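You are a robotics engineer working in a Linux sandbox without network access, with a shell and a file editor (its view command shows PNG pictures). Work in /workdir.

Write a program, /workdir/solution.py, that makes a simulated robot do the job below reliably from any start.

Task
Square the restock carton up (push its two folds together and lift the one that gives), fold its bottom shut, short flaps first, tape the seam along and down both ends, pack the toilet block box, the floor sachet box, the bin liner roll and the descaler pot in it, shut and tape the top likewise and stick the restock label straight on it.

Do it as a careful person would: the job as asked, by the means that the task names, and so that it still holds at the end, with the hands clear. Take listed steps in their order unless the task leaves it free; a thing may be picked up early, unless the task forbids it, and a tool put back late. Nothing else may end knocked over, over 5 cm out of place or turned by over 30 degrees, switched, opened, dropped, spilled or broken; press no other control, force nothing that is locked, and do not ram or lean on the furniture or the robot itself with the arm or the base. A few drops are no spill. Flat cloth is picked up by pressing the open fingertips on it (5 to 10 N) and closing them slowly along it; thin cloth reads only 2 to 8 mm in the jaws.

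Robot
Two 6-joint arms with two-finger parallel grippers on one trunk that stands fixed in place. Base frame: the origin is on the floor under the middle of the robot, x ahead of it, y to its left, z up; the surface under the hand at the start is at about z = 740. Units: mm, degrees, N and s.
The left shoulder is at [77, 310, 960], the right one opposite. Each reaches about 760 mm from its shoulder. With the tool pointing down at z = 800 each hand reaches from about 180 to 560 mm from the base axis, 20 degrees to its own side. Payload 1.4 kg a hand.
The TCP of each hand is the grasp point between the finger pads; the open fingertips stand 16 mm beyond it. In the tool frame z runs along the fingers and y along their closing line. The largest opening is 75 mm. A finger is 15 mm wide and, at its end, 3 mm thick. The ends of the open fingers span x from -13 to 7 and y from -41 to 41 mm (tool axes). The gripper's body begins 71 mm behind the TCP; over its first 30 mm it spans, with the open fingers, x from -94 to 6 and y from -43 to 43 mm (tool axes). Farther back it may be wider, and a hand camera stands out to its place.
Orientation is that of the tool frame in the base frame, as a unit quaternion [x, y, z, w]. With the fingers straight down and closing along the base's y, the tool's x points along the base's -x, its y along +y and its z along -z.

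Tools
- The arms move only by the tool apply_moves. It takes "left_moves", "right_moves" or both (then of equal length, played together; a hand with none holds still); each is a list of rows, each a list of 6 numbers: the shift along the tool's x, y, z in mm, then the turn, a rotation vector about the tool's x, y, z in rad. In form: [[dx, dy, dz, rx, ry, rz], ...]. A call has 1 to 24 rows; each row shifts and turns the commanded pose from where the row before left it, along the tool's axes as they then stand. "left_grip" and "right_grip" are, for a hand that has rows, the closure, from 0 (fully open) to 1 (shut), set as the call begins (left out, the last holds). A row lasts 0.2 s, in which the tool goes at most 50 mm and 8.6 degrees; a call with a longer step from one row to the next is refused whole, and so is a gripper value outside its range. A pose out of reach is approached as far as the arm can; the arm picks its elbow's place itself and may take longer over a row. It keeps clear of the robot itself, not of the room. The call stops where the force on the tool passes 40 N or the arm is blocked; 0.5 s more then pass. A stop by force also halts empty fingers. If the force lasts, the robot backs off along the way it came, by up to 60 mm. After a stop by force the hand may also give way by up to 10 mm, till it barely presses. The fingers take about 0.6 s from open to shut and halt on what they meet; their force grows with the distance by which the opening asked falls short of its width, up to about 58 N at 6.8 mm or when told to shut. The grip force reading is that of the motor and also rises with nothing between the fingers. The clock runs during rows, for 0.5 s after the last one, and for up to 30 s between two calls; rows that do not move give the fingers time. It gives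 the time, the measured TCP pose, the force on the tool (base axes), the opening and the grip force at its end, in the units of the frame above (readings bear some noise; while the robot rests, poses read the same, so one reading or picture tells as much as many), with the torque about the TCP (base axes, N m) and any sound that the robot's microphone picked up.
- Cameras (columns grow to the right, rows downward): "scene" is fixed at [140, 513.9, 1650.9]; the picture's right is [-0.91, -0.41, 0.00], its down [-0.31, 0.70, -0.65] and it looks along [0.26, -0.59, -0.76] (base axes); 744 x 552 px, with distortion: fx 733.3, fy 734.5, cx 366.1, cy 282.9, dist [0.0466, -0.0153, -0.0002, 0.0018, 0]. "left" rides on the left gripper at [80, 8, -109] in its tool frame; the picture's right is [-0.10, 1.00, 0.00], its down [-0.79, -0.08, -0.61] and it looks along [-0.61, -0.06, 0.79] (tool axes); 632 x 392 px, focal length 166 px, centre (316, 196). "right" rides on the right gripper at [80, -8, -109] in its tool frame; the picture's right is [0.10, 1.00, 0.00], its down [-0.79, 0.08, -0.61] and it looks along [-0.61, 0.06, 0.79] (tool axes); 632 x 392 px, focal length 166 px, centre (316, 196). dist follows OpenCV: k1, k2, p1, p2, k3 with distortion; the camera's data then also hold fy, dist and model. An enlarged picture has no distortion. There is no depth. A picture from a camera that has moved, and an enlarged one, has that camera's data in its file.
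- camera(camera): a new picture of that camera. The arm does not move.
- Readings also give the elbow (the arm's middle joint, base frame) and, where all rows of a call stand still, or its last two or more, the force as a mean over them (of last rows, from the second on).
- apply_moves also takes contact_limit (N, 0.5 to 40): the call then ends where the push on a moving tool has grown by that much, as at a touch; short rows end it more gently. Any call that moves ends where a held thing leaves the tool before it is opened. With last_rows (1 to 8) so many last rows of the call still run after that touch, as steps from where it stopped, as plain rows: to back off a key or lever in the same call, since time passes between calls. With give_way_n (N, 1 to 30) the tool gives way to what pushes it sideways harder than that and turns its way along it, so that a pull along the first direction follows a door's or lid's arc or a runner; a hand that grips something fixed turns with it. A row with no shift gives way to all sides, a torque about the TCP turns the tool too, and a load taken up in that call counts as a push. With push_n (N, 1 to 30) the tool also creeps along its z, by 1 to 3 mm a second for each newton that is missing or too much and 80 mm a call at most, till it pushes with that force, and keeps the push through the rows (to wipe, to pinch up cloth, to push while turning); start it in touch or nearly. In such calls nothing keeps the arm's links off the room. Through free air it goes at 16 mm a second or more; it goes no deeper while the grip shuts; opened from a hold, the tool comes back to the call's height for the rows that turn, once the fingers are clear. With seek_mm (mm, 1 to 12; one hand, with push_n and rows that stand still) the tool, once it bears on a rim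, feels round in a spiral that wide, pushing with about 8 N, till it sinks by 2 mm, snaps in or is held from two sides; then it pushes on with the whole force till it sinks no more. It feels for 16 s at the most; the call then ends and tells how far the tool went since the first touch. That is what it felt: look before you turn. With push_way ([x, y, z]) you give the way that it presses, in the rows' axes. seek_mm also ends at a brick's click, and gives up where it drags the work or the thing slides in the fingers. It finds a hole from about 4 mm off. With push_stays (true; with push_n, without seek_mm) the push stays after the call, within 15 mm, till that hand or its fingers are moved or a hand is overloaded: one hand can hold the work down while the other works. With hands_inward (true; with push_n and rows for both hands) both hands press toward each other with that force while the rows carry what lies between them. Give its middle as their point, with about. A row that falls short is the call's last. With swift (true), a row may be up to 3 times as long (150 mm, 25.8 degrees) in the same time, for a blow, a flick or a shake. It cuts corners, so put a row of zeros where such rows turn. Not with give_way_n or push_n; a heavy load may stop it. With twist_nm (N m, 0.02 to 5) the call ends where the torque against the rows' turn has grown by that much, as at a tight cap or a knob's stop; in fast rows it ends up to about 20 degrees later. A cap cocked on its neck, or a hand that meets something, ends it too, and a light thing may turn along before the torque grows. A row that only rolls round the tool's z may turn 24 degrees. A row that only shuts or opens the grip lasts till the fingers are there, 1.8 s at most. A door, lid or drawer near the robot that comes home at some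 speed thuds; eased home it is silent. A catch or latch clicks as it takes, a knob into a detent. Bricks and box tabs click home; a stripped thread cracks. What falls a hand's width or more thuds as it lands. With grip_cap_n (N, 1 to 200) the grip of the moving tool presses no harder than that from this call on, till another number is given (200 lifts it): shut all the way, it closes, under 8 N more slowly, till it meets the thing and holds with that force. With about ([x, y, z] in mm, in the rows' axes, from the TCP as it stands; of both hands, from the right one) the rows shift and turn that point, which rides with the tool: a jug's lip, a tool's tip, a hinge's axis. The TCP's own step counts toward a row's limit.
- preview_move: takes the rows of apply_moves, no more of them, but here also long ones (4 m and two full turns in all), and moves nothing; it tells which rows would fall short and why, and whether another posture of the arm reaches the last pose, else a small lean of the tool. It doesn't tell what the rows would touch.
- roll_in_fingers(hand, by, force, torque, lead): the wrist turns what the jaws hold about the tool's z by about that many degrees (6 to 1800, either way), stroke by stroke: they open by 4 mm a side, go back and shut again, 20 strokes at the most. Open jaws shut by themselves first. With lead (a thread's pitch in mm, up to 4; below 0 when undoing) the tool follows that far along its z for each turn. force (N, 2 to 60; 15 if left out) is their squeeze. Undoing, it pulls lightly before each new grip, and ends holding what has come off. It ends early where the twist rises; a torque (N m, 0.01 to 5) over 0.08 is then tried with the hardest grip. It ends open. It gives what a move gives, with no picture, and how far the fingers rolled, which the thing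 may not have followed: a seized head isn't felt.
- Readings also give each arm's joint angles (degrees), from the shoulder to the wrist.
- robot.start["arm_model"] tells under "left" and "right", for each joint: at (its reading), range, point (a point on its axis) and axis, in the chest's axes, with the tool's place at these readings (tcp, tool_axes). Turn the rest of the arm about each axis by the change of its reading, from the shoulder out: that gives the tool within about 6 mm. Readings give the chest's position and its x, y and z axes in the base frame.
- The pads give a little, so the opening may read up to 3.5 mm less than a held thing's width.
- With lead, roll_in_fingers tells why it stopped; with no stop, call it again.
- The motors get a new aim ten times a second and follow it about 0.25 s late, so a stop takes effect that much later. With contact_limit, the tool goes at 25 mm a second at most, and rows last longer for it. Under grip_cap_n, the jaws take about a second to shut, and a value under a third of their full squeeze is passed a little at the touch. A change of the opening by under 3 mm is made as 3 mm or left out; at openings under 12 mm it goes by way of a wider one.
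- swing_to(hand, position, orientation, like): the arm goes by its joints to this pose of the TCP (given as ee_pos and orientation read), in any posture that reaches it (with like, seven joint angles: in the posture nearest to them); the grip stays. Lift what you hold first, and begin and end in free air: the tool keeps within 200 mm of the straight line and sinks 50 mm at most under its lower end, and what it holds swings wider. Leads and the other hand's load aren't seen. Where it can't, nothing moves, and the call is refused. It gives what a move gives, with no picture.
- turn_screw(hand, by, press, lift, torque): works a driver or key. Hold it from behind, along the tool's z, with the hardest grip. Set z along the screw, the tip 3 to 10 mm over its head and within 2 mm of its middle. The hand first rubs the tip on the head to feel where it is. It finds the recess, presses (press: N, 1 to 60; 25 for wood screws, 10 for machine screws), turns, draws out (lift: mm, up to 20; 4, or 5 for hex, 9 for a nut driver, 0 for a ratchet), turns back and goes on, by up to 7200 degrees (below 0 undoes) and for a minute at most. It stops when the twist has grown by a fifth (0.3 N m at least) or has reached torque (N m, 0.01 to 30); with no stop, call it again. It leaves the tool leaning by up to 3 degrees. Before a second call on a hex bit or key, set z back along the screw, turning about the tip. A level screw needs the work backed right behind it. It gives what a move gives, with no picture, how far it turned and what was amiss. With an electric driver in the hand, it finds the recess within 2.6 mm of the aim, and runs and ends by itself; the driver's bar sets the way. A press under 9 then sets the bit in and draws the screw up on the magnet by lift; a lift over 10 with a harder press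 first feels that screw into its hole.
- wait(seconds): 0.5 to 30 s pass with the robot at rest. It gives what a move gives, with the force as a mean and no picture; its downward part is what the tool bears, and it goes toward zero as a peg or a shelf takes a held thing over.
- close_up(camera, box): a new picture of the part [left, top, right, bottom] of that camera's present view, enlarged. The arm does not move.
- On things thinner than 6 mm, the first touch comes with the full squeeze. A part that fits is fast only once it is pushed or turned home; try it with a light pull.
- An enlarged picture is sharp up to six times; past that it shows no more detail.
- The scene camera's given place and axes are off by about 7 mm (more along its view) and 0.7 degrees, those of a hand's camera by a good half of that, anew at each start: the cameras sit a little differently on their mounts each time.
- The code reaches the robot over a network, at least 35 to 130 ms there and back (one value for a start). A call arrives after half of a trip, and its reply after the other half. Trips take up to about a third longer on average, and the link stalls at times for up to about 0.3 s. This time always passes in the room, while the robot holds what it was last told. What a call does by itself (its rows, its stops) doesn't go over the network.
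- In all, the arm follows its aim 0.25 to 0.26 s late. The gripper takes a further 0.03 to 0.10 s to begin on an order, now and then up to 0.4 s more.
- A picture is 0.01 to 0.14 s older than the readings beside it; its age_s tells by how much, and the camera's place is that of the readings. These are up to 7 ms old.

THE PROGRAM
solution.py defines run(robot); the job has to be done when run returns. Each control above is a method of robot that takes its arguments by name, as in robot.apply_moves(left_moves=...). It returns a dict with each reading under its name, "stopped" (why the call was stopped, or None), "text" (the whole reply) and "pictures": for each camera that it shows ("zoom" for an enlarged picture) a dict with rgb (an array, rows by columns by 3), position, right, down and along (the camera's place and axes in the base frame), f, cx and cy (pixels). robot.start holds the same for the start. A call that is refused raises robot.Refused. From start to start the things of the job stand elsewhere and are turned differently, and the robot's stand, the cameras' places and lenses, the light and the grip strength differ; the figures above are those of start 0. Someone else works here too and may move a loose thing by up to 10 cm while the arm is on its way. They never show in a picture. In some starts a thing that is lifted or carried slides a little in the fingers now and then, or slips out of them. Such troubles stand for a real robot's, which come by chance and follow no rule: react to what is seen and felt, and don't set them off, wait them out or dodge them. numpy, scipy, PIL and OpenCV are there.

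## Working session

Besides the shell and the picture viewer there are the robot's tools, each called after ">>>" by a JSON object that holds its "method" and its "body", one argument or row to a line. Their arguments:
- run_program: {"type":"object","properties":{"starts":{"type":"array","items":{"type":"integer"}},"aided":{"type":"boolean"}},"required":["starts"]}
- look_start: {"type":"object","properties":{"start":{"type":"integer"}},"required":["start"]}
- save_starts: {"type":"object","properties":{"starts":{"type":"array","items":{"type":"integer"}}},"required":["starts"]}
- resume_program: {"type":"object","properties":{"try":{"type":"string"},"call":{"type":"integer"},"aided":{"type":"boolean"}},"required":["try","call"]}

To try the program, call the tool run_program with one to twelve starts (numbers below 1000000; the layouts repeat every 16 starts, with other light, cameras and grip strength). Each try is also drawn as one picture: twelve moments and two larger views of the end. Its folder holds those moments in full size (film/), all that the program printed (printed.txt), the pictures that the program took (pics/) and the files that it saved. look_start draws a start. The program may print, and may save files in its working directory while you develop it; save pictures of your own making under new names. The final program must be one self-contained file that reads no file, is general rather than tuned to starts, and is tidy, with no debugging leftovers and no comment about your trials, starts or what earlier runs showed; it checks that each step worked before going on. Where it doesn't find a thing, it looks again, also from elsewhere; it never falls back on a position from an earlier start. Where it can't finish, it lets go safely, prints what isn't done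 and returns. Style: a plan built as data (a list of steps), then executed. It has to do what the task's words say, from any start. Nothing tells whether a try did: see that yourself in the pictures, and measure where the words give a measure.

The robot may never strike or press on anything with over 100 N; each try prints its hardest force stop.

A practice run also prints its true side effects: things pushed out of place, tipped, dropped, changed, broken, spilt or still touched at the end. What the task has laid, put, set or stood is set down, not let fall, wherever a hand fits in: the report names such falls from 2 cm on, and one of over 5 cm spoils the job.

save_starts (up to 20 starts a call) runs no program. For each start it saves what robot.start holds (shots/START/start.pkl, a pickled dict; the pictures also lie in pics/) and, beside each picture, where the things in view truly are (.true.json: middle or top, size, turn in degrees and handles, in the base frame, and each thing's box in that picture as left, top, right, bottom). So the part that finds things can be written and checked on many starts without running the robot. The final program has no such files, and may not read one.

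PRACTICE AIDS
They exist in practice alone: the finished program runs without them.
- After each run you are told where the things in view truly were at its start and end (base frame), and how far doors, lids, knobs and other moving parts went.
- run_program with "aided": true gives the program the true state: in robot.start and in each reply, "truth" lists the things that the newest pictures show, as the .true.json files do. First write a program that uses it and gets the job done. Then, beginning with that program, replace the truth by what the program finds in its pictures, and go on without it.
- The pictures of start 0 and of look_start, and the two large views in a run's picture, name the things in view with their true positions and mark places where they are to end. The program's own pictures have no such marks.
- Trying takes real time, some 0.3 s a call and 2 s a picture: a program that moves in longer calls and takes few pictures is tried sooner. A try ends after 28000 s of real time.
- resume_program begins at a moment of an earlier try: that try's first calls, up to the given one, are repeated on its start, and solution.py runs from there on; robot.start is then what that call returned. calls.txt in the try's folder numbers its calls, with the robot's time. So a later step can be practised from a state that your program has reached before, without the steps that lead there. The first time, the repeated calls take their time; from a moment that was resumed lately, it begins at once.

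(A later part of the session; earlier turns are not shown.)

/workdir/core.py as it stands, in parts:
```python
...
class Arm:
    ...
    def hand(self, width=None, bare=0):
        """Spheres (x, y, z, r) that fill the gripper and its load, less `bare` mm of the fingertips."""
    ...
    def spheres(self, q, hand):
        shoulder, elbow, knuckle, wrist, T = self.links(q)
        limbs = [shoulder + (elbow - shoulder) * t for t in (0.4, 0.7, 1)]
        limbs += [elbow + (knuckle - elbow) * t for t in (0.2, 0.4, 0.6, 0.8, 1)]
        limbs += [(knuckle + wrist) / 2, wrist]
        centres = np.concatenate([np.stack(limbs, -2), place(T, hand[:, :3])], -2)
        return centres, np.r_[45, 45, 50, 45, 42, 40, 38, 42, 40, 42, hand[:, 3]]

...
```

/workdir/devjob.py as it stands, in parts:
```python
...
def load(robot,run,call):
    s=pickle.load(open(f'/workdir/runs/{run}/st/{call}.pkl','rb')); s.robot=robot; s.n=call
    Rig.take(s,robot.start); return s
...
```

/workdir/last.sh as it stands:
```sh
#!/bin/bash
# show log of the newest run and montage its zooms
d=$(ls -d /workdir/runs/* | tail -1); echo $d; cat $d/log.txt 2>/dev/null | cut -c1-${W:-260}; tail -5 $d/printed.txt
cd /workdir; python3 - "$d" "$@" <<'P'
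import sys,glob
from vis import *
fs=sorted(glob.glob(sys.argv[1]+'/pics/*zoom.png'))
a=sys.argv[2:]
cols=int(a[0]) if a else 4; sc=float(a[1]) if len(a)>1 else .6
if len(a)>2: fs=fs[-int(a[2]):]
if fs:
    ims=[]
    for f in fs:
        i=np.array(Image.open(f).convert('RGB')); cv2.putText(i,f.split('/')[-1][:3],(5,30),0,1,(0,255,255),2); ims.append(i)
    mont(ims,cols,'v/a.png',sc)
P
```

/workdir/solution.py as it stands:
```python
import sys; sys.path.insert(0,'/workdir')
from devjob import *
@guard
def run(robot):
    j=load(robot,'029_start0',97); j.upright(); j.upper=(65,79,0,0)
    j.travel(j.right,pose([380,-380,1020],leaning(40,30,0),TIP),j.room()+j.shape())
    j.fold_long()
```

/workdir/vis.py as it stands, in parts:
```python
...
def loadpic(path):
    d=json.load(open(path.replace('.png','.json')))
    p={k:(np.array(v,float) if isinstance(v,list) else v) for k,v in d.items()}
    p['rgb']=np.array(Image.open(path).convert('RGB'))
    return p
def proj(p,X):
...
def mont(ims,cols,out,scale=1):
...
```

>>> {"method": "resume_program", "body": {
  "try": "029_start0",
  "call": 97,
  "aided": true
}}

```text
start 0: the program ran to its end; ended at 201 s after 17 calls; force stops 0; side effects: restock carton right bottom is still touched; picture: runs/032_start0/film.png
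truly, at the start (base frame, mm): restock carton middle [420.0, -135.0, 742.0], turned -90.0 degrees; toilet block box middle [415.0, 100.0, 760.0], turned 28.0 degrees; restock carton inside top [375.0, -135.0, 828.0], turned -90.0 degrees; floor sachet box middle [458.0, 237.0, 758.0], turned 58.0 degrees; bin liner roll middle [613.0, -26.0, 758.0], turned -118.0 degrees; descaler pot middle [323.0, 236.0, 760.0], turned -176.0 degrees; restock label middle [595.0, 115.0, 815.0], turned -90.0 degrees; restock carton back bottom flap middle [326.0, -305.0, 752.0], turned to 0.0 degrees (shut 90.0, open 0.0); red tape gun middle [449.0, -571.0, 769.0], turned 10.0 degrees; restock carton back wall middle [420.0, -305.0, 752.0], turned to 178.0 degrees (shut 90.0, open 0.0); restock carton back top flap middle [514.0, -305.0, 752.0], turned to 0.0 degrees (shut 90.0, open 0.0); restock carton front bottom flap middle [326.0, -135.0, 742.0], turned to 0.0 degrees (shut 90.0, open 0.0)
truly, at the end (base frame, mm): restock carton middle [383.0, -109.0, 876.0], turned -98.0 degrees; toilet block box middle [415.0, 100.0, 760.0], turned 28.0 degrees; restock carton inside top [469.0, -121.0, 921.0], turned -98.0 degrees; floor sachet box middle [458.0, 237.0, 758.0], turned 58.0 degrees; bin liner roll middle [615.0, -26.0, 758.0], turned -116.0 degrees; descaler pot middle [323.0, 236.0, 760.0], turned -176.0 degrees; restock label middle [595.0, 115.0, 815.0], turned -90.0 degrees; restock carton right bottom flap middle [459.0, -203.0, 913.0], turned to 103.8 degrees (shut 90.0, open 0.0); restock carton right wall middle [452.0, -244.0, 876.0], turned to 88.4 degrees (shut 90.0, open 0.0); restock carton front bottom flap middle [384.0, -109.0, 970.0], turned to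 1.5 degrees (shut 90.0, open 0.0); restock carton front top flap middle [383.0, -109.0, 783.0], turned to -0.2 degrees (shut 90.0, open 0.0); restock carton back bottom flap middle [554.0, -138.0, 970.0], turned to 1.2 degrees (shut 90.0, open 0.0); restock carton back wall middle [554.0, -138.0, 876.0], turned to 91.6 degrees (shut 90.0, open 0.0); restock carton left wall middle [486.0, -3.0, 876.0], turned to 88.4 degrees (shut 90.0, open 0.0); restock carton left bottom flap middle [479.0, -41.0, 942.0], turned to 64.8 degrees (shut 90.0, open 0.0); restock carton right top flap middle [452.0, -244.0, 787.0], turned to -0.0 degrees (shut 90.0, open 0.0)
truly, parts that move: restock carton back bottom flap turns from 90 (shut) to 0 (open) degrees: 0 at the start, -1.4 to 2.7 on the way, 1.2 at the end; restock carton back wall turns from 90 (shut) to 0 (open) degrees: 178 at the start, 89.5 to 178 on the way, 91.6 at the end; restock carton back top flap turns from 90 (shut) to 0 (open) degrees: 0 at the start, 0 to 6.8 on the way, 6.8 at the end; restock carton front bottom flap turns from 90 (shut) to 0 (open) degrees: 0 at the start, -1.4 to 3.4 on the way, 1.5 at the end; restock carton left bottom flap turns from 90 (shut) to 0 (open) degrees: 64.8 at the start, 64.8 to 99.9 on the way, 64.8 at the end; restock carton right bottom flap turns from 90 (shut) to 0 (open) degrees: 78.9 at the start, 78.7 to 106.1 on the way, 103.8 at the end; restock carton left wall turns from 90 (shut) to 0 (open) degrees: 88.3 at the start, 88.1 to 90.5 on the way, 88.4 at the end; restock carton right wall turns from 90 (shut) to 0 (open) degrees: 88.3 at the start, 88.1 to 90.5 on the way, 88.4 at the end
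```

```bash
cd /workdir; ./last.sh 3 .6 8
```

```text
/workdir/runs/032_start0
   hold the short flaps right 5 score 0.39 z [-0.1  0.6 -0.8] x [-0.1  0.8  0.6]
   fold a long flap left 112 score 1.1 z [ 0.7 -0.4 -0.6] x [-0.5  0.3 -0.8]
ready #102 t178 | l [ 309. -110.  994.] err [-1. -0. -0.] F[ 1. -1.  0.] w0 | r [431. -85. 972.] err [-2. -2.  0.] F[-2. -1. -0.] w0
      [ 420. -142.  876.] hd 99 z [   0.    0. -100.] bB-1 bT2 bW92 fB-1 lB65 lT0 lW88 rB79 rW88 
  >> 103 180.2 ['the right forearm leant on something, up to 8 N']
bar #104 t180 | l [ 309. -110.  994.] err [-1. -0. -0.] F[1. 0. 1.] w0 | r [442. -86. 919.] err [10. -3.  2.] F[-0. -0.  8.] w0
      [ 427. -141.  876.] hd 100 z [   0.    0. -100.] bB0 bT6 bW92 fB-1 lB98 lT0 lW88 rB99 rW88 
  >> 105 183.0 ['the right forearm leant on something, up to 8 N']
45 #106 t183 | l [363. -86. 950.] err [ -7.  13. -27.] F[-4. -1.  3.] w0 | r [448. -86. 916.] err [15. -3. -1.] F[2. 1. 6.] w0
      [ 450. -128.  877.] hd 90 z [  -1.    0. -100.] bB3 bT7 bW90 fB3 lB100 lT0 lW90 rB106 rW90 
  >> 107 185.4 ['the right forearm leant on something, up to 5 N']
out #108 t185 | l [372. -82. 952.] err [  2.  18. -25.] F[-1.  0.  2.] w0 | r [ 439. -110.  999.] err [ 2. -2. -8.] F[ 4.  1. -0.] w0
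      [ 458. -123.  876.] hd 84 z [  -1.    1. -100.] bB1 bW92 fB2 fT0 lB66 lT0 lW88 rB79 rW88 
near shut #110 t188 | l [362. -62. 870.] err [-25.  35. -63.] F[-3.  2.  2.] w0 | r [ 439. -110. 1000.] err [ 2. -2. -8.] F[-1.  1. -2.] w0
      [ 468. -123.  876.] hd 81 z [  -1.    1. -100.] bB1 bW92 fB2 fT0 lB65 lT0 lW88 rB79 rW88 
   fold a long flap right score 0.21 z [ 0.2  0.3 -0.9] x [ 0.5 -0.9 -0.2] z [ 0.1  0.6 -0.8] x [ 0.3 -0.8 -0.5]
far shut #114 t201 | l [361. -62. 868.] err [-26.  35. -64.] F[-0.  1.  1.] w0 | r [ 439. -179.  916.] err [-12.  -6. -16.] F[7. 0. 3.] w0
      [ 469. -123.  876.] hd 81 z [  -0.    0. -100.] bB1 bW92 fB2 fT0 lB65 lW88 rB104 rT0 rW88 
```

View /workdir/v/a.png

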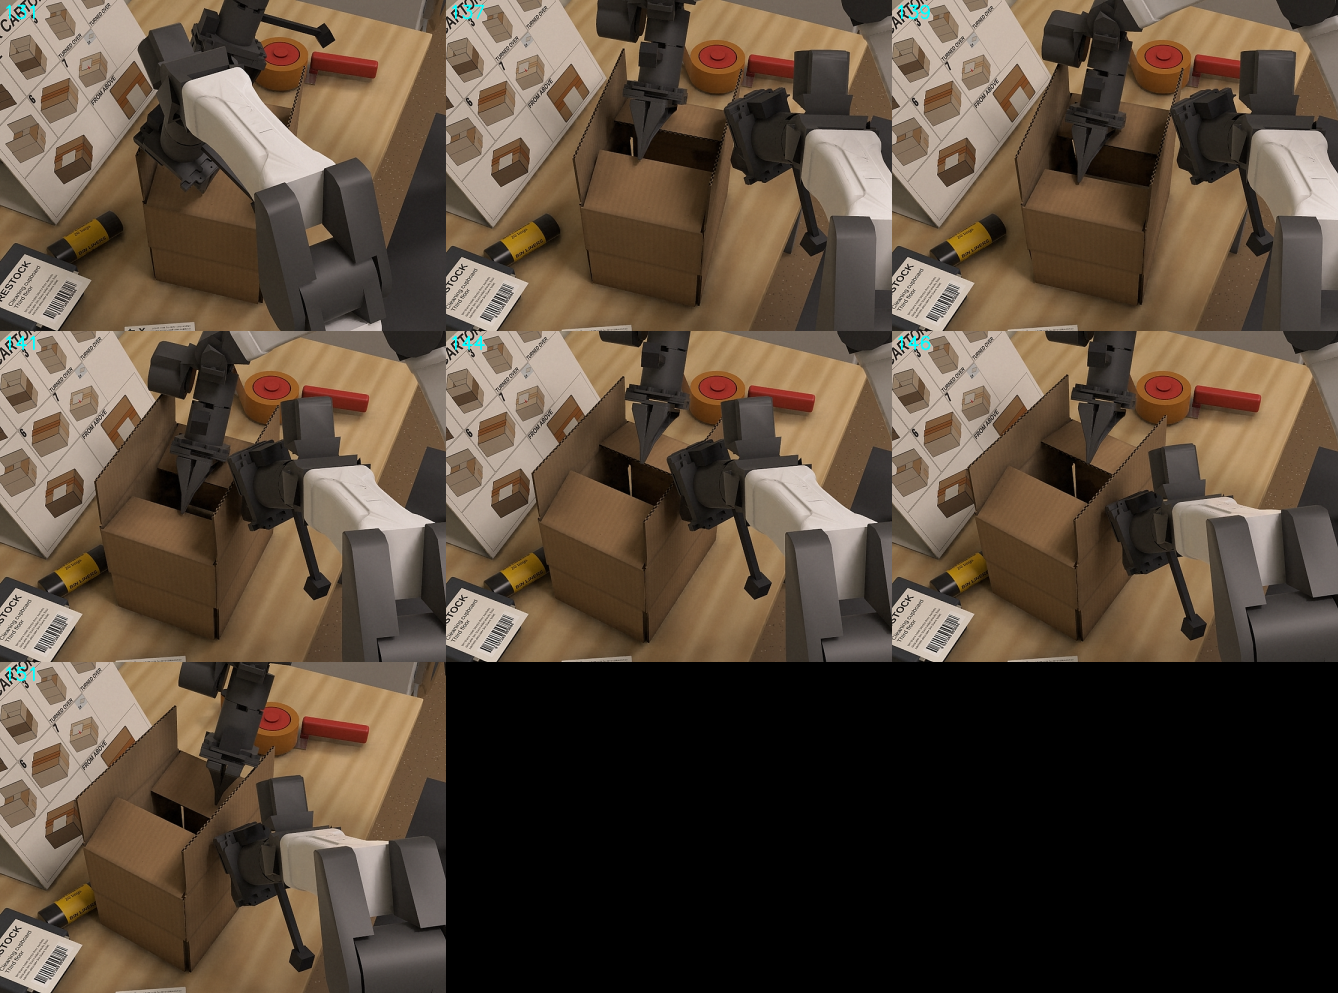

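```bash
cd /workdir; cat > ov.py <<'E'
import sys,glob
from devjob import *
from vis import *
def over(run,n,pic,sc=1):
    j=pickle.load(open(f'runs/{run}/st/{n}.pkl','rb')); p=loadpic(f'runs/{run}/pics/{pic}_zoom.png'); im=p['rgb'].copy()
    im=(255*(im/255.)**.6).astype(np.uint8)
    for a in j.arms:
        c,r=a.spheres(a.q,a.hand()); uv=proj(p,c); z=(c-p['position'])@p['along']
        for u,rr,zz in zip(uv,r,z):
            if np.isfinite(u[0]) and rr>12: cv2.circle(im,(int(u[0]),int(u[1])),int(p['f']*rr/zz),(0,255,0),1)
    return im
if __name__=='__main__':
    mont([over(*a.split(':')) for a in sys.argv[1:]],2,'v/a.png')
E
ls runs/032_start0/st runs/032_start0/pics | tail -22 | tr '\n' ' '; python3 ov.py 032_start0:104:139 032_start0:108:144 028_start0:73:097 029_start0:89:117 2>&1 | tail -1; ls runs/028_start0/pics | tail -24 | grep png | tr '\n' ' '
```

```text
131_zoom.json 131_zoom.png 137_zoom.json 137_zoom.png 139_zoom.json 139_zoom.png 141_zoom.json 141_zoom.png 144_zoom.json 144_zoom.png 146_zoom.json 146_zoom.png 151_zoom.json 151_zoom.png  runs/032_start0/st: 102.pkl 104.pkl 106.pkl 108.pkl 110.pkl 114.pkl 090_zoom.png 097_zoom.png 099_zoom.png 101_zoom.png 105_zoom.png 107_zoom.png 111_zoom.png 113_zoom.png 116_zoom.png 118_zoom.png 120_zoom.png 
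```

View /workdir/v/a.png

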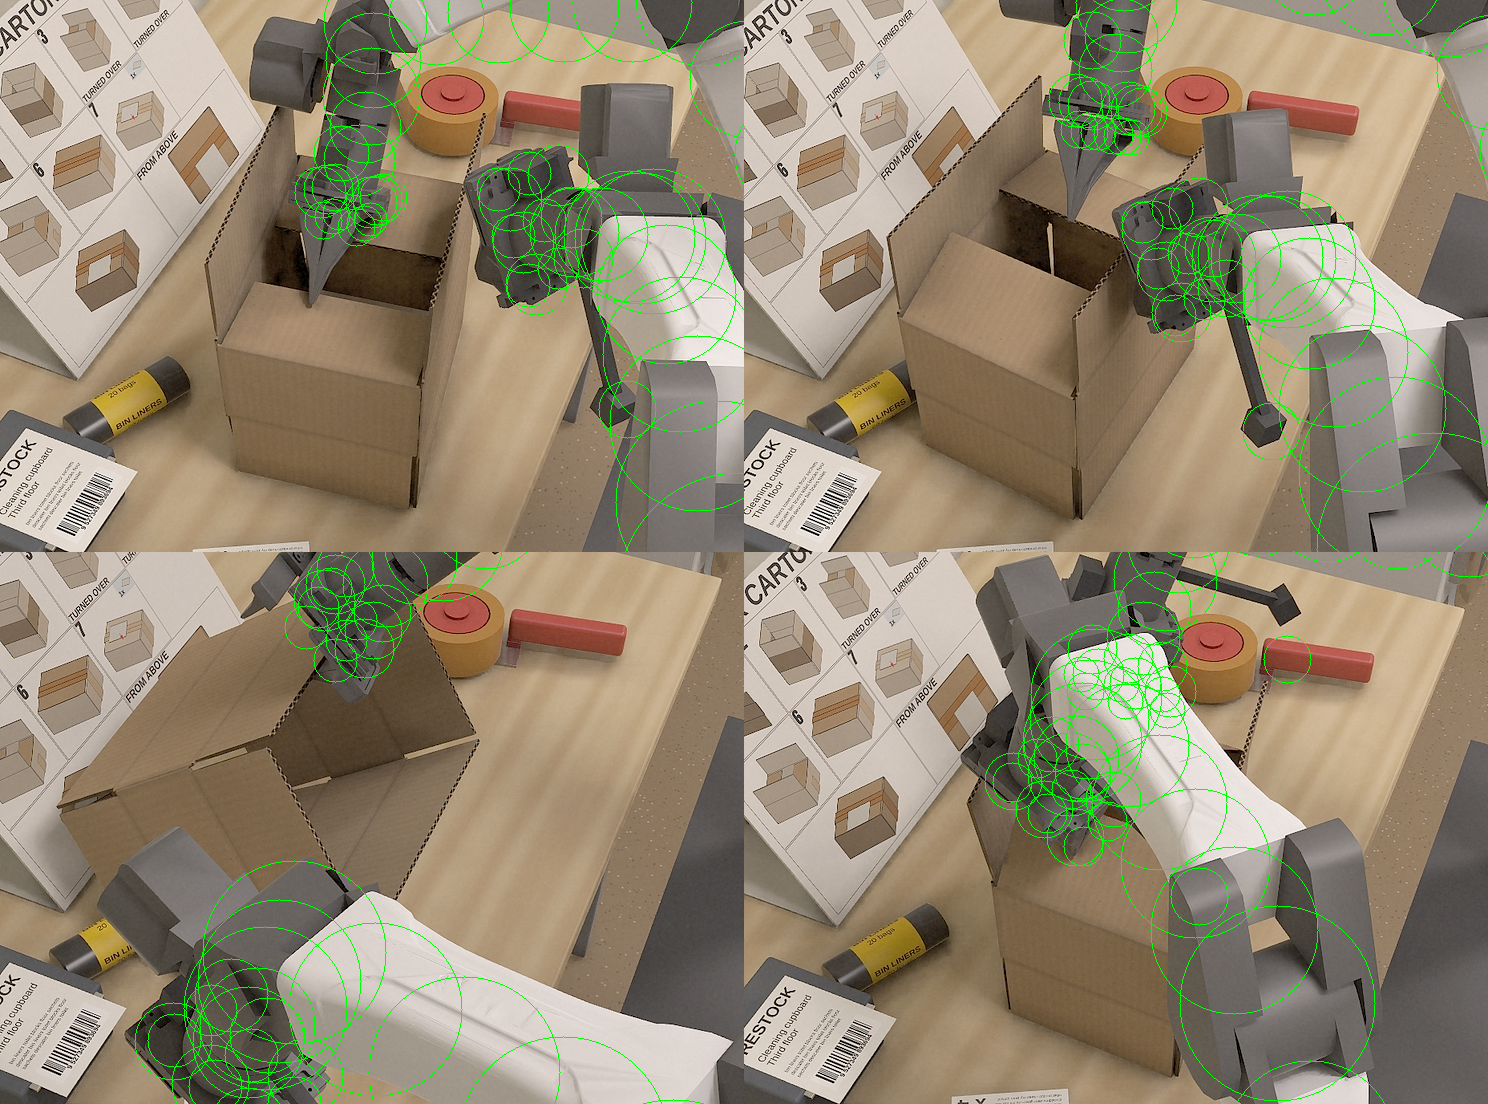

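```bash
cd /workdir; ls; wc -l core.py carton.py job.py devjob.py solution.py
```

```text
__pycache__
align.py
ba.py
carton.py
carve.py
chk.py
core.py
d1.py
d2.py
dev.py
devjob.py
dry.py
dry0.py
fit1.py
fit2.py
geo.py
job.py
kin.py
last.sh
lay.py
ov.py
pba.py
pics
runs
sfm.py
shots
solution.py
start0
v
vis.py
  388 core.py
   21 carton.py
  150 job.py
   65 devjob.py
    7 solution.py
  631 total
```

```bash
cd /workdir; cat core.py
```

```text
import cv2
import numpy as np
from scipy import ndimage, optimize, sparse, spatial
from scipy.spatial.transform import Rotation

UP = np.array([0.0, 0.0, 1.0])
NONE = np.zeros(3)
TABLE = 740.0


class Failed(Exception):
    """A step did not work."""


# ---------------------------------------------------------------- geometry

def unit(v):
    v = np.asarray(v, float)
    return v / np.linalg.norm(v, axis=-1, keepdims=True)


def cos(deg):
    return np.cos(np.radians(deg))


def sin(deg):
    return np.sin(np.radians(deg))


def wrap(deg, period=360):
    return (deg + period / 2) % period - period / 2


def level(heading):
    """Horizontal unit vector(s) with this heading."""
    return np.stack([cos(heading), sin(heading), 0.0 * np.asarray(heading)], -1)


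def heading(v):
    return np.degrees(np.arctan2(v[..., 1], v[..., 0]))


def spin(axis, deg):
    """Rotation matrices about an axis."""
    vectors = unit(axis) * np.radians(deg)[..., None]
    return Rotation.from_rotvec(vectors.reshape(-1, 3)).as_matrix().reshape(vectors.shape + (3,))


def axes(z, x):
    """Rotation whose z is given and whose x is as near as can be to the one given."""
    z, x = np.broadcast_arrays(unit(z), x)
    y = unit(np.cross(z, x))
    return np.stack([np.cross(y, z), y, z], -1)


def leaning(head, tilt, roll):
    """Fingers down, then leaning by `tilt` toward the heading `head`, rolled about their own line."""
    return spin(UP, head) @ spin([0, -1, 0], tilt) @ np.diag([-1.0, 1, -1]) @ spin(UP, roll)


def grid(*values):
    return [v.ravel() for v in np.meshgrid(*values, indexing='ij')]


def pose(point, R=np.eye(3), at=NONE):
    """Pose(s) with orientation R that put the local point `at` on `point`."""
    origin = point - (R @ np.asarray(at, float)[..., None])[..., 0]
    T = np.zeros(origin.shape[:-1] + (4, 4))
    T[..., :3, :3], T[..., :3, 3], T[..., 3, 3] = R, origin, 1
    return T


def place(T, points):
    return np.asarray(points, float) @ np.swapaxes(T[..., :3, :3], -1, -2) + (
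        T[..., :3, 3] if np.ndim(points) == 1 else T[..., None, :3, 3])


def shifted(T, by):
    return pose(T[..., :3, 3] + by, T[..., :3, :3])


def step(A, B):
    """Shift and rotation vector that lead from pose A to pose B, in A's axes."""
    D = np.linalg.inv(A) @ B
    return np.r_[D[:3, 3], Rotation.from_matrix(D[:3, :3]).as_rotvec()]


def between(A, B, t):
    s = step(A, B) * t
    return A @ pose(s[:3], Rotation.from_rotvec(s[3:]).as_matrix())


def pieces(A, B, mm, deg):
    """How many steps of this length and angle it takes from A to B."""
    s = step(A, B)
    return int(np.ceil(max(np.linalg.norm(s[:3]) / mm, np.degrees(np.linalg.norm(s[3:])) / deg, 1)))


def block(T, size, centre=NONE):
    """An obstacle: a box of this size about a point of the frame T."""
    return place(T, centre), T[:3, :3], np.asarray(size) / 2


def clearance(centres, radii, obstacles):
    """Smallest gap between spheres and obstacles, which are blocks or (centres, radii) of spheres."""
    c = centres.astype(np.float32)
    gap = np.full(c.shape[:-1], 999, np.float32)
    for obstacle in obstacles:
        parts = [np.asarray(part, np.float32) for part in obstacle]
        if len(parts) == 3:
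            d = np.abs((c - parts[0]) @ parts[1]) - parts[2]
            out = np.maximum(d, 0)
            deep = np.maximum(np.maximum(d[..., 0], d[..., 1]), d[..., 2])
            gap = np.minimum(gap, np.sqrt(np.einsum('...i,...i', out, out)) + np.minimum(deep, 0))
        else:
            d = (c * c).sum(-1)[..., None] - 2 * c @ parts[0].T + (parts[0] ** 2).sum(-1)
            gap = np.minimum(gap, (np.sqrt(np.maximum(d, 0)) - parts[1]).min(-1))
    return (gap - radii).min(-1)


# ---------------------------------------------------------------- arms

LOW = np.array([-148, -88, 2, -88, 2, -118.0])
HIGH = np.array([173, 118, 175, 88, 178, 118.0])
UPPER, FORE, FORE_BEND, WRIST, HAND, HAND_ASIDE = 264.0, 252.3, 13.76, 73.8, 166.4, 44.2
FRICTION = np.array([0.26, 0.72, 0.5, 0.45, 0.45, 0.35])        # degrees by which a joint trails
STIFFNESS = np.array([80, 80, 80, 11.5, 11.5, 11.0])            # N m per radian
SWEEP = np.array([8, 8, 6, 4, 3, 2.5])                          # mm that a degree sweeps
TIP = np.array([-1.0, 0.0, 13.0])
FINGER = [(-4, 12, 3), (2, 12, 3), (-14, 0, 4), (2, 0, 4), (-23, -10, 5), (2, -10, 5), (-31, -20, 6.5),
          (-14, -20, 6.5), (1, -20, 6.5), (-42, -30, 8.5), (0, -30, 8.5), (-54, -40, 11), (-28, -40, 11),
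          (-1, -40, 11), (-80, -60, 16), (-44, -60, 16), (-6, -60, 16)]
TRUNK = block(pose([0, 0, 895]), (250, 800, 40))
NOTHING = np.zeros((0, 4))


def stances(apart=12):
    """Orientations of a hand, evenly spread from pointing down to a little above level."""
    head, tilt = np.transpose([(head, tilt) for tilt in range(0, 100, apart)
                               for head in np.linspace(0, 360, int(360 / apart * sin(tilt)) + 1, endpoint=False)])
    return (leaning(head, tilt, 0.0)[:, None] @ spin(UP, np.arange(0, 360, apart))).reshape(-1, 3, 3)


STANCES = stances()
TURNS, NEIGHBOURS = spatial.cKDTree(STANCES.reshape(-1, 9)).query(STANCES.reshape(-1, 9), 20)
TURNS = 8 * TURNS ** 2


class Arm:
    """Shape, kinematics and state of one arm. Poses are true ones: the readings, corrected."""

    def __init__(self, name):
        self.name, self.side = name, 1 if name == 'left' else -1
        self.offset, self.base = np.zeros(6), np.zeros(3)
        self.held, self.weight = NOTHING, (0.0, NONE)
        self.point, self.push, self.lead = TIP, NONE, np.zeros(6)
        self.read = self.sent = self.aim = self.width = self.force = None

    def links(self, q, true=True):
        """Shoulder, elbow, wrist joints and tool pose for these joint angles."""
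        out, across = level(-self.side * q[..., 0]), level(90 - self.side * q[..., 0])

        def along(deg):
            return sin(deg)[..., None] * out + cos(deg)[..., None] * UP

        pitch, yaw, roll = q[..., 1:4].sum(-1), self.side * (q[..., 4:5] - 90), -self.side * q[..., 5:6]
        shoulder = np.array([60, 300 * self.side, 960]) + self.base * true + 20 * out
        elbow = shoulder + UPPER * along(q[..., 1])
        knuckle = elbow + FORE * along(q[..., 1] + q[..., 2] - FORE_BEND)
        wrist = knuckle + WRIST * along(pitch)
        z, n = along(pitch) * cos(yaw) + across * sin(yaw), along(pitch - 90)
        x = -n * cos(roll) - np.cross(z, n) * sin(roll)
        return shoulder, elbow, knuckle, wrist, pose(wrist + HAND * z + HAND_ASIDE * x, axes(z, x))

    def tool(self, q, true=True):
        return self.links(q, true)[-1]

    def joints(self, T, true=True):
        """Joint angles for tool poses, and how far inside their ranges they are."""
        x, z = T[..., :3, 0], T[..., :3, 2]
        w = T[..., :3, 3] - HAND * z - HAND_ASIDE * x - [60, 300 * self.side, 960] - self.base * true
        turn = heading(w)
        pitch = np.degrees(np.arctan2((z * level(turn)).sum(-1), z[..., 2]))
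        pitch = wrap(pitch - 110) + 110
        yaw = np.degrees(np.arcsin(np.clip((z * level(turn + 90)).sum(-1), -1, 1)))
        r = np.hypot(w[..., 0], w[..., 1]) - 20 - WRIST * sin(pitch)
        h = w[..., 2] - WRIST * cos(pitch)
        span = np.hypot(r, h)
        bend = np.degrees(np.arccos(np.clip((span ** 2 - UPPER ** 2 - FORE ** 2) / (2 * UPPER * FORE), -1, 1)))
        lift = np.degrees(np.arctan2(r, h) - np.arctan2(FORE * sin(bend), UPPER + FORE * cos(bend)))
        m = cos(pitch)[..., None] * level(turn) - sin(pitch)[..., None] * UP
        roll = np.degrees(np.arctan2((np.cross(m, x) * z).sum(-1), (m * x).sum(-1)))
        q = np.stack([-self.side * turn, lift, bend + FORE_BEND, pitch - lift - bend - FORE_BEND,
                      90 + self.side * yaw, -self.side * roll], -1)
        room = np.minimum(q - LOW - self.offset.clip(0), HIGH + self.offset.clip(None, 0) - q).min(-1)
        return q, np.minimum(room, (UPPER + FORE - span) / 1.5)

    @property
    def q(self):
        return self.read + self.offset

    @property
    def now(self):
        return self.tool(self.q)

    @property
    def tip(self):
        return place(self.now, TIP)

    def flex(self, q, force, at):
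        """Degrees by which the joints give when the tool's point `at` exerts this force."""
        points = place(self.tool(q + np.r_[np.zeros((1, 6)), np.eye(6) * 0.01]), at)
        return np.degrees((points[1:] - points[0]) @ force / np.radians(10) / STIFFNESS)

    def hand(self, width=None, bare=0):
        """Spheres (x, y, z, r) that fill the gripper and its load, less `bare` mm of the fingertips."""
        half = (self.width if width is None else width) / 2
        balls = [(x, s * min(half + r * (0.5 if z > 5 else 0.9), 50), z, r)
                 for x, z, r in FINGER for s in (1, -1) if z <= 15 - bare]
        balls += [(x, y, -82, 22) for x in (-76, -44, -12) for y in (-22, 22)]
        balls += [(-44, 0, -112, 31), (-44, 0, -140, 31), (87, 8 * self.side, -123, 21)]
        balls += [(x, 8 * self.side, -127, 9) for x in (10, 35, 58)]
        return np.r_[balls, self.held]

    def spheres(self, q, hand):
        shoulder, elbow, knuckle, wrist, T = self.links(q)
        limbs = [shoulder + (elbow - shoulder) * t for t in (0.4, 0.7, 1)]
        limbs += [elbow + (knuckle - elbow) * t for t in (0.2, 0.4, 0.6, 0.8, 1)]
        limbs += [(knuckle + wrist) / 2, wrist]
        centres = np.concatenate([np.stack(limbs, -2), place(T, hand[:, :3])], -2)
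        return centres, np.r_[45, 45, 50, 45, 42, 40, 38, 42, 40, 42, hand[:, 3]]

    def body(self, T=None, width=None):
        """The arm as an obstacle, where it is or with its tool at T."""
        centres, radii = self.spheres(self.q if T is None else self.joints(T)[0], self.hand(width))
        return centres, radii + np.where(radii > 35, 30, np.minimum(radii, 15))

    def rate(self, tracks, obstacles, hand):
        """Score candidate tracks (N, K, 4, 4) by joint room and by clearance; 0 is just feasible.

        `obstacles` holds one list for each of the K moments."""
        q, room = self.joints(tracks)
        jump = np.abs(np.diff(q, axis=1)).max((1, 2), initial=0)
        room = np.minimum(room.min(1), 70 - jump)
        gap = np.full(len(tracks), 25.0)
        for k in np.argsort(np.abs(np.linspace(-1, 1, tracks.shape[1])))[::-1]:
            alive = (room > 0) & (gap > -10)
            if alive.any():
                gap[alive] = np.minimum(gap[alive], clearance(*self.spheres(q[alive, k], hand), obstacles[k]))
        return np.minimum(room / 15, np.where(room > 0, gap / 12, -1))

    def stroke(self, points, obstacles, hand, liking=0):
        """Poses that lead the fingertip through the points, turning the hand as little as room allows."""
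        tracks = pose(np.asarray(points)[:, None], STANCES, TIP)
        scores = np.array([self.rate(T[:, None], [near], hand) for T, near in zip(tracks, obstacles)])
        costs = np.where(scores > 0, 1 / scores.clip(0.02, 1.5) ** 2, 1e4 - scores) - liking
        total, back = costs[0], []
        for cost in costs[1:]:
            ways = total[NEIGHBOURS] + TURNS
            back.append(NEIGHBOURS[np.arange(len(ways)), ways.argmin(1)])
            total = ways.min(1) + cost
        picks = [total.argmin()]
        for before in back[::-1]:
            picks.insert(0, before[picks[0]])
        moments = np.arange(len(picks))
        return tracks[moments, picks], scores[moments, picks].min()

    def route(self, goal, obstacles, hand, want=25):
        """Tool poses along a free way through joint space, found on a random road map."""
        ends = np.array([self.joints(self.aim)[0], self.joints(goal)[0]])
        tight = clearance(*self.spheres(ends, hand), obstacles) - 3
        random = np.random.default_rng(0)

        def free(q):
            away = np.linalg.norm((q[:, None] - ends) * SWEEP, axis=-1)
            return clearance(*self.spheres(q, hand), obstacles) >= (tight + away / 12).min(1).clip(None, want)

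        def line(a, b, mm):
            return np.linspace(a, b, int(np.linalg.norm((b - a) * SWEEP) / mm) + 2)

        for count in (0, 200, 600):
            about = ends[0] + random.uniform(-0.5, 1.5, (count, 1)).clip(0, 1) * (ends[1] - ends[0])
            nodes = about + random.normal(size=(count, 6)) * random.uniform(15, 170, (count, 1)) / SWEEP
            nodes = nodes.clip(LOW + [8, 8, 35, 10, 14, 10], HIGH - [8, 8, 8, 10, 14, 10])
            nodes = np.r_[ends, nodes[free(nodes) & (np.abs(self.joints(self.tool(nodes))[0] - nodes) < 1).all(1)]]
            cost = np.linalg.norm((nodes[:, None] - nodes) * SWEEP, axis=-1) + 40
            good = set()
            for _ in range(400):
                before = sparse.csgraph.dijkstra(cost, indices=1, return_predecessors=True)[1]
                if before[0] < 0:
                    break
                chain = [0]
                while chain[-1] != 1:
                    chain.append(before[chain[-1]])
                for edge in zip(chain, chain[1:]):
                    if edge not in good and not free(line(*nodes[list(edge)], 14)).all():
                        cost[edge] = cost[edge[::-1]] = 0
                        break
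                    good.add(edge)
                else:
                    way = [line(nodes[a], nodes[b], 30)[1:] for a, b in zip(chain, chain[1:])]
                    return list(self.tool(np.concatenate(way)))
        raise Failed(f'no free way for the {self.name} arm')


class Rig:
    """Moves the soft arms along true poses, leading the joints by their friction and their load."""

    def __init__(self, robot):
        self.robot = robot
        self.left, self.right = self.arms = Arm('left'), Arm('right')
        self.take(robot.start)
        for arm in self.arms:
            self.rest(arm)

    def take(self, reply):
        for arm in self.arms:
            if arm.name + '_ee_pos' in reply:
                R = Rotation.from_quat(reply[arm.name + '_orientation']).as_matrix()
                arm.read = arm.joints(pose(reply[arm.name + '_ee_pos'], R), true=False)[0]
                arm.width = reply[arm.name + '_gripper_width']
                arm.force = np.array(reply[arm.name + '_contact_force'])
        return reply

    def other(self, arm):
        return self.right if arm is self.left else self.left

    @staticmethod
    def rest(arm):
        arm.aim, arm.sent, arm.lead, arm.push = arm.now, arm.tool(arm.read, true=False), np.zeros(6), NONE

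    def move(self, tracks, push=None, width=None, mm=32, deg=6, **options):
        """Lead the arms together through their poses, ramping to the given pushes (N).

        Returns False if the robot stopped on the way."""
        push, width = push or {}, width or {}
        tracks = {arm: np.r_[[arm.aim], np.reshape(track, (-1, 4, 4))] for arm, track in tracks.items()}
        legs = len(next(iter(tracks.values()))) - 1
        pushes = {arm: np.r_[[arm.push], push[arm]] if np.ndim(push.get(arm)) == 2
                  else np.linspace(arm.push, push.get(arm, arm.push), legs + 1) for arm in tracks}
        counts = [max(max(pieces(*tracks[arm][k:k + 2], mm, deg), int(np.ptp(pushes[arm][k:k + 2], axis=0).max() / 2))
                      for arm in tracks) for k in range(legs)]
        plans = {arm: self.commands(arm, tracks[arm], pushes[arm], counts) for arm in tracks}
        rows = [{arm: plan[0] for arm, plan in plans.items()}]
        for k in range(1, sum(counts) + 1):
            n = max(pieces(plan[k - 1][0], plan[k][0], 48, 8.3) for plan in plans.values())
            rows += [{arm: (between(plan[k - 1][0], plan[k][0], (i + 1) / n), *plan[k][1:])
                      for arm, plan in plans.items()} for i in range(n)]
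        for first in range(0, len(rows) - 1, 24):
            part, call = rows[first:first + 25], dict(options)
            for arm in tracks:
                call[arm.name + '_moves'] = [step(a[arm][0], b[arm][0]).tolist() for a, b in zip(part, part[1:])]
                if arm in width:
                    call[arm.name + '_grip'] = 1 - width[arm] / 75
                arm.sent, arm.aim, arm.lead, arm.push = part[-1][arm]
            reply = self.take(self.robot.apply_moves(**call))
            if reply['stopped'] or 'out of reach' in reply['text']:
                for arm in tracks:
                    self.rest(arm)
                return False
        return True

    @staticmethod
    def commands(arm, track, pushes, counts):
        """(pose to send, true aim, friction lead, push) for each row of a track."""
        aims = [between(track[k], track[k + 1], (i + 1) / n) for k, n in enumerate(counts) for i in range(n)]
        forces = np.concatenate([np.linspace(pushes[k], pushes[k + 1], n + 1)[1:] for k, n in enumerate(counts)])
        qs, room = arm.joints(np.array([arm.aim] + aims))
        if room[1:].min() < min(room[0], 0) - 4:
            raise Failed(f'a pose is out of reach of the {arm.name} arm')
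        plan = [(arm.sent, arm.aim, arm.lead, arm.push)]
        for aim, q, moved, force in zip(aims, qs[1:], np.diff(qs, axis=0), forces):
            lead = np.clip(plan[-1][2] + 2 * moved, -FRICTION, FRICTION)
            give = arm.flex(q, force, arm.point) + arm.flex(q, UP * arm.weight[0], arm.weight[1])
            order = np.clip(q - arm.offset + lead + give, LOW + 0.3, HIGH - 0.3)
            plan.append((arm.tool(order, true=False), aim, lead, force))
        return plan

    def go(self, arm, track, push=None, width=None, **options):
        return self.move({arm: track}, None if push is None else {arm: np.asarray(push, float)},
                         None if width is None else {arm: width}, **options)

    def travel(self, arm, goal, obstacles, width=None):
        """Go to a pose through free air."""
        hand = np.r_[arm.hand(), arm.hand(width)] if width is not None else arm.hand()
        way = arm.route(goal, [*obstacles, TRUNK, self.other(arm).body()], hand)
        if not self.go(arm, way, push=NONE, width=width, mm=40, deg=7):
            raise Failed(f'the {arm.name} arm met something on its way')
```

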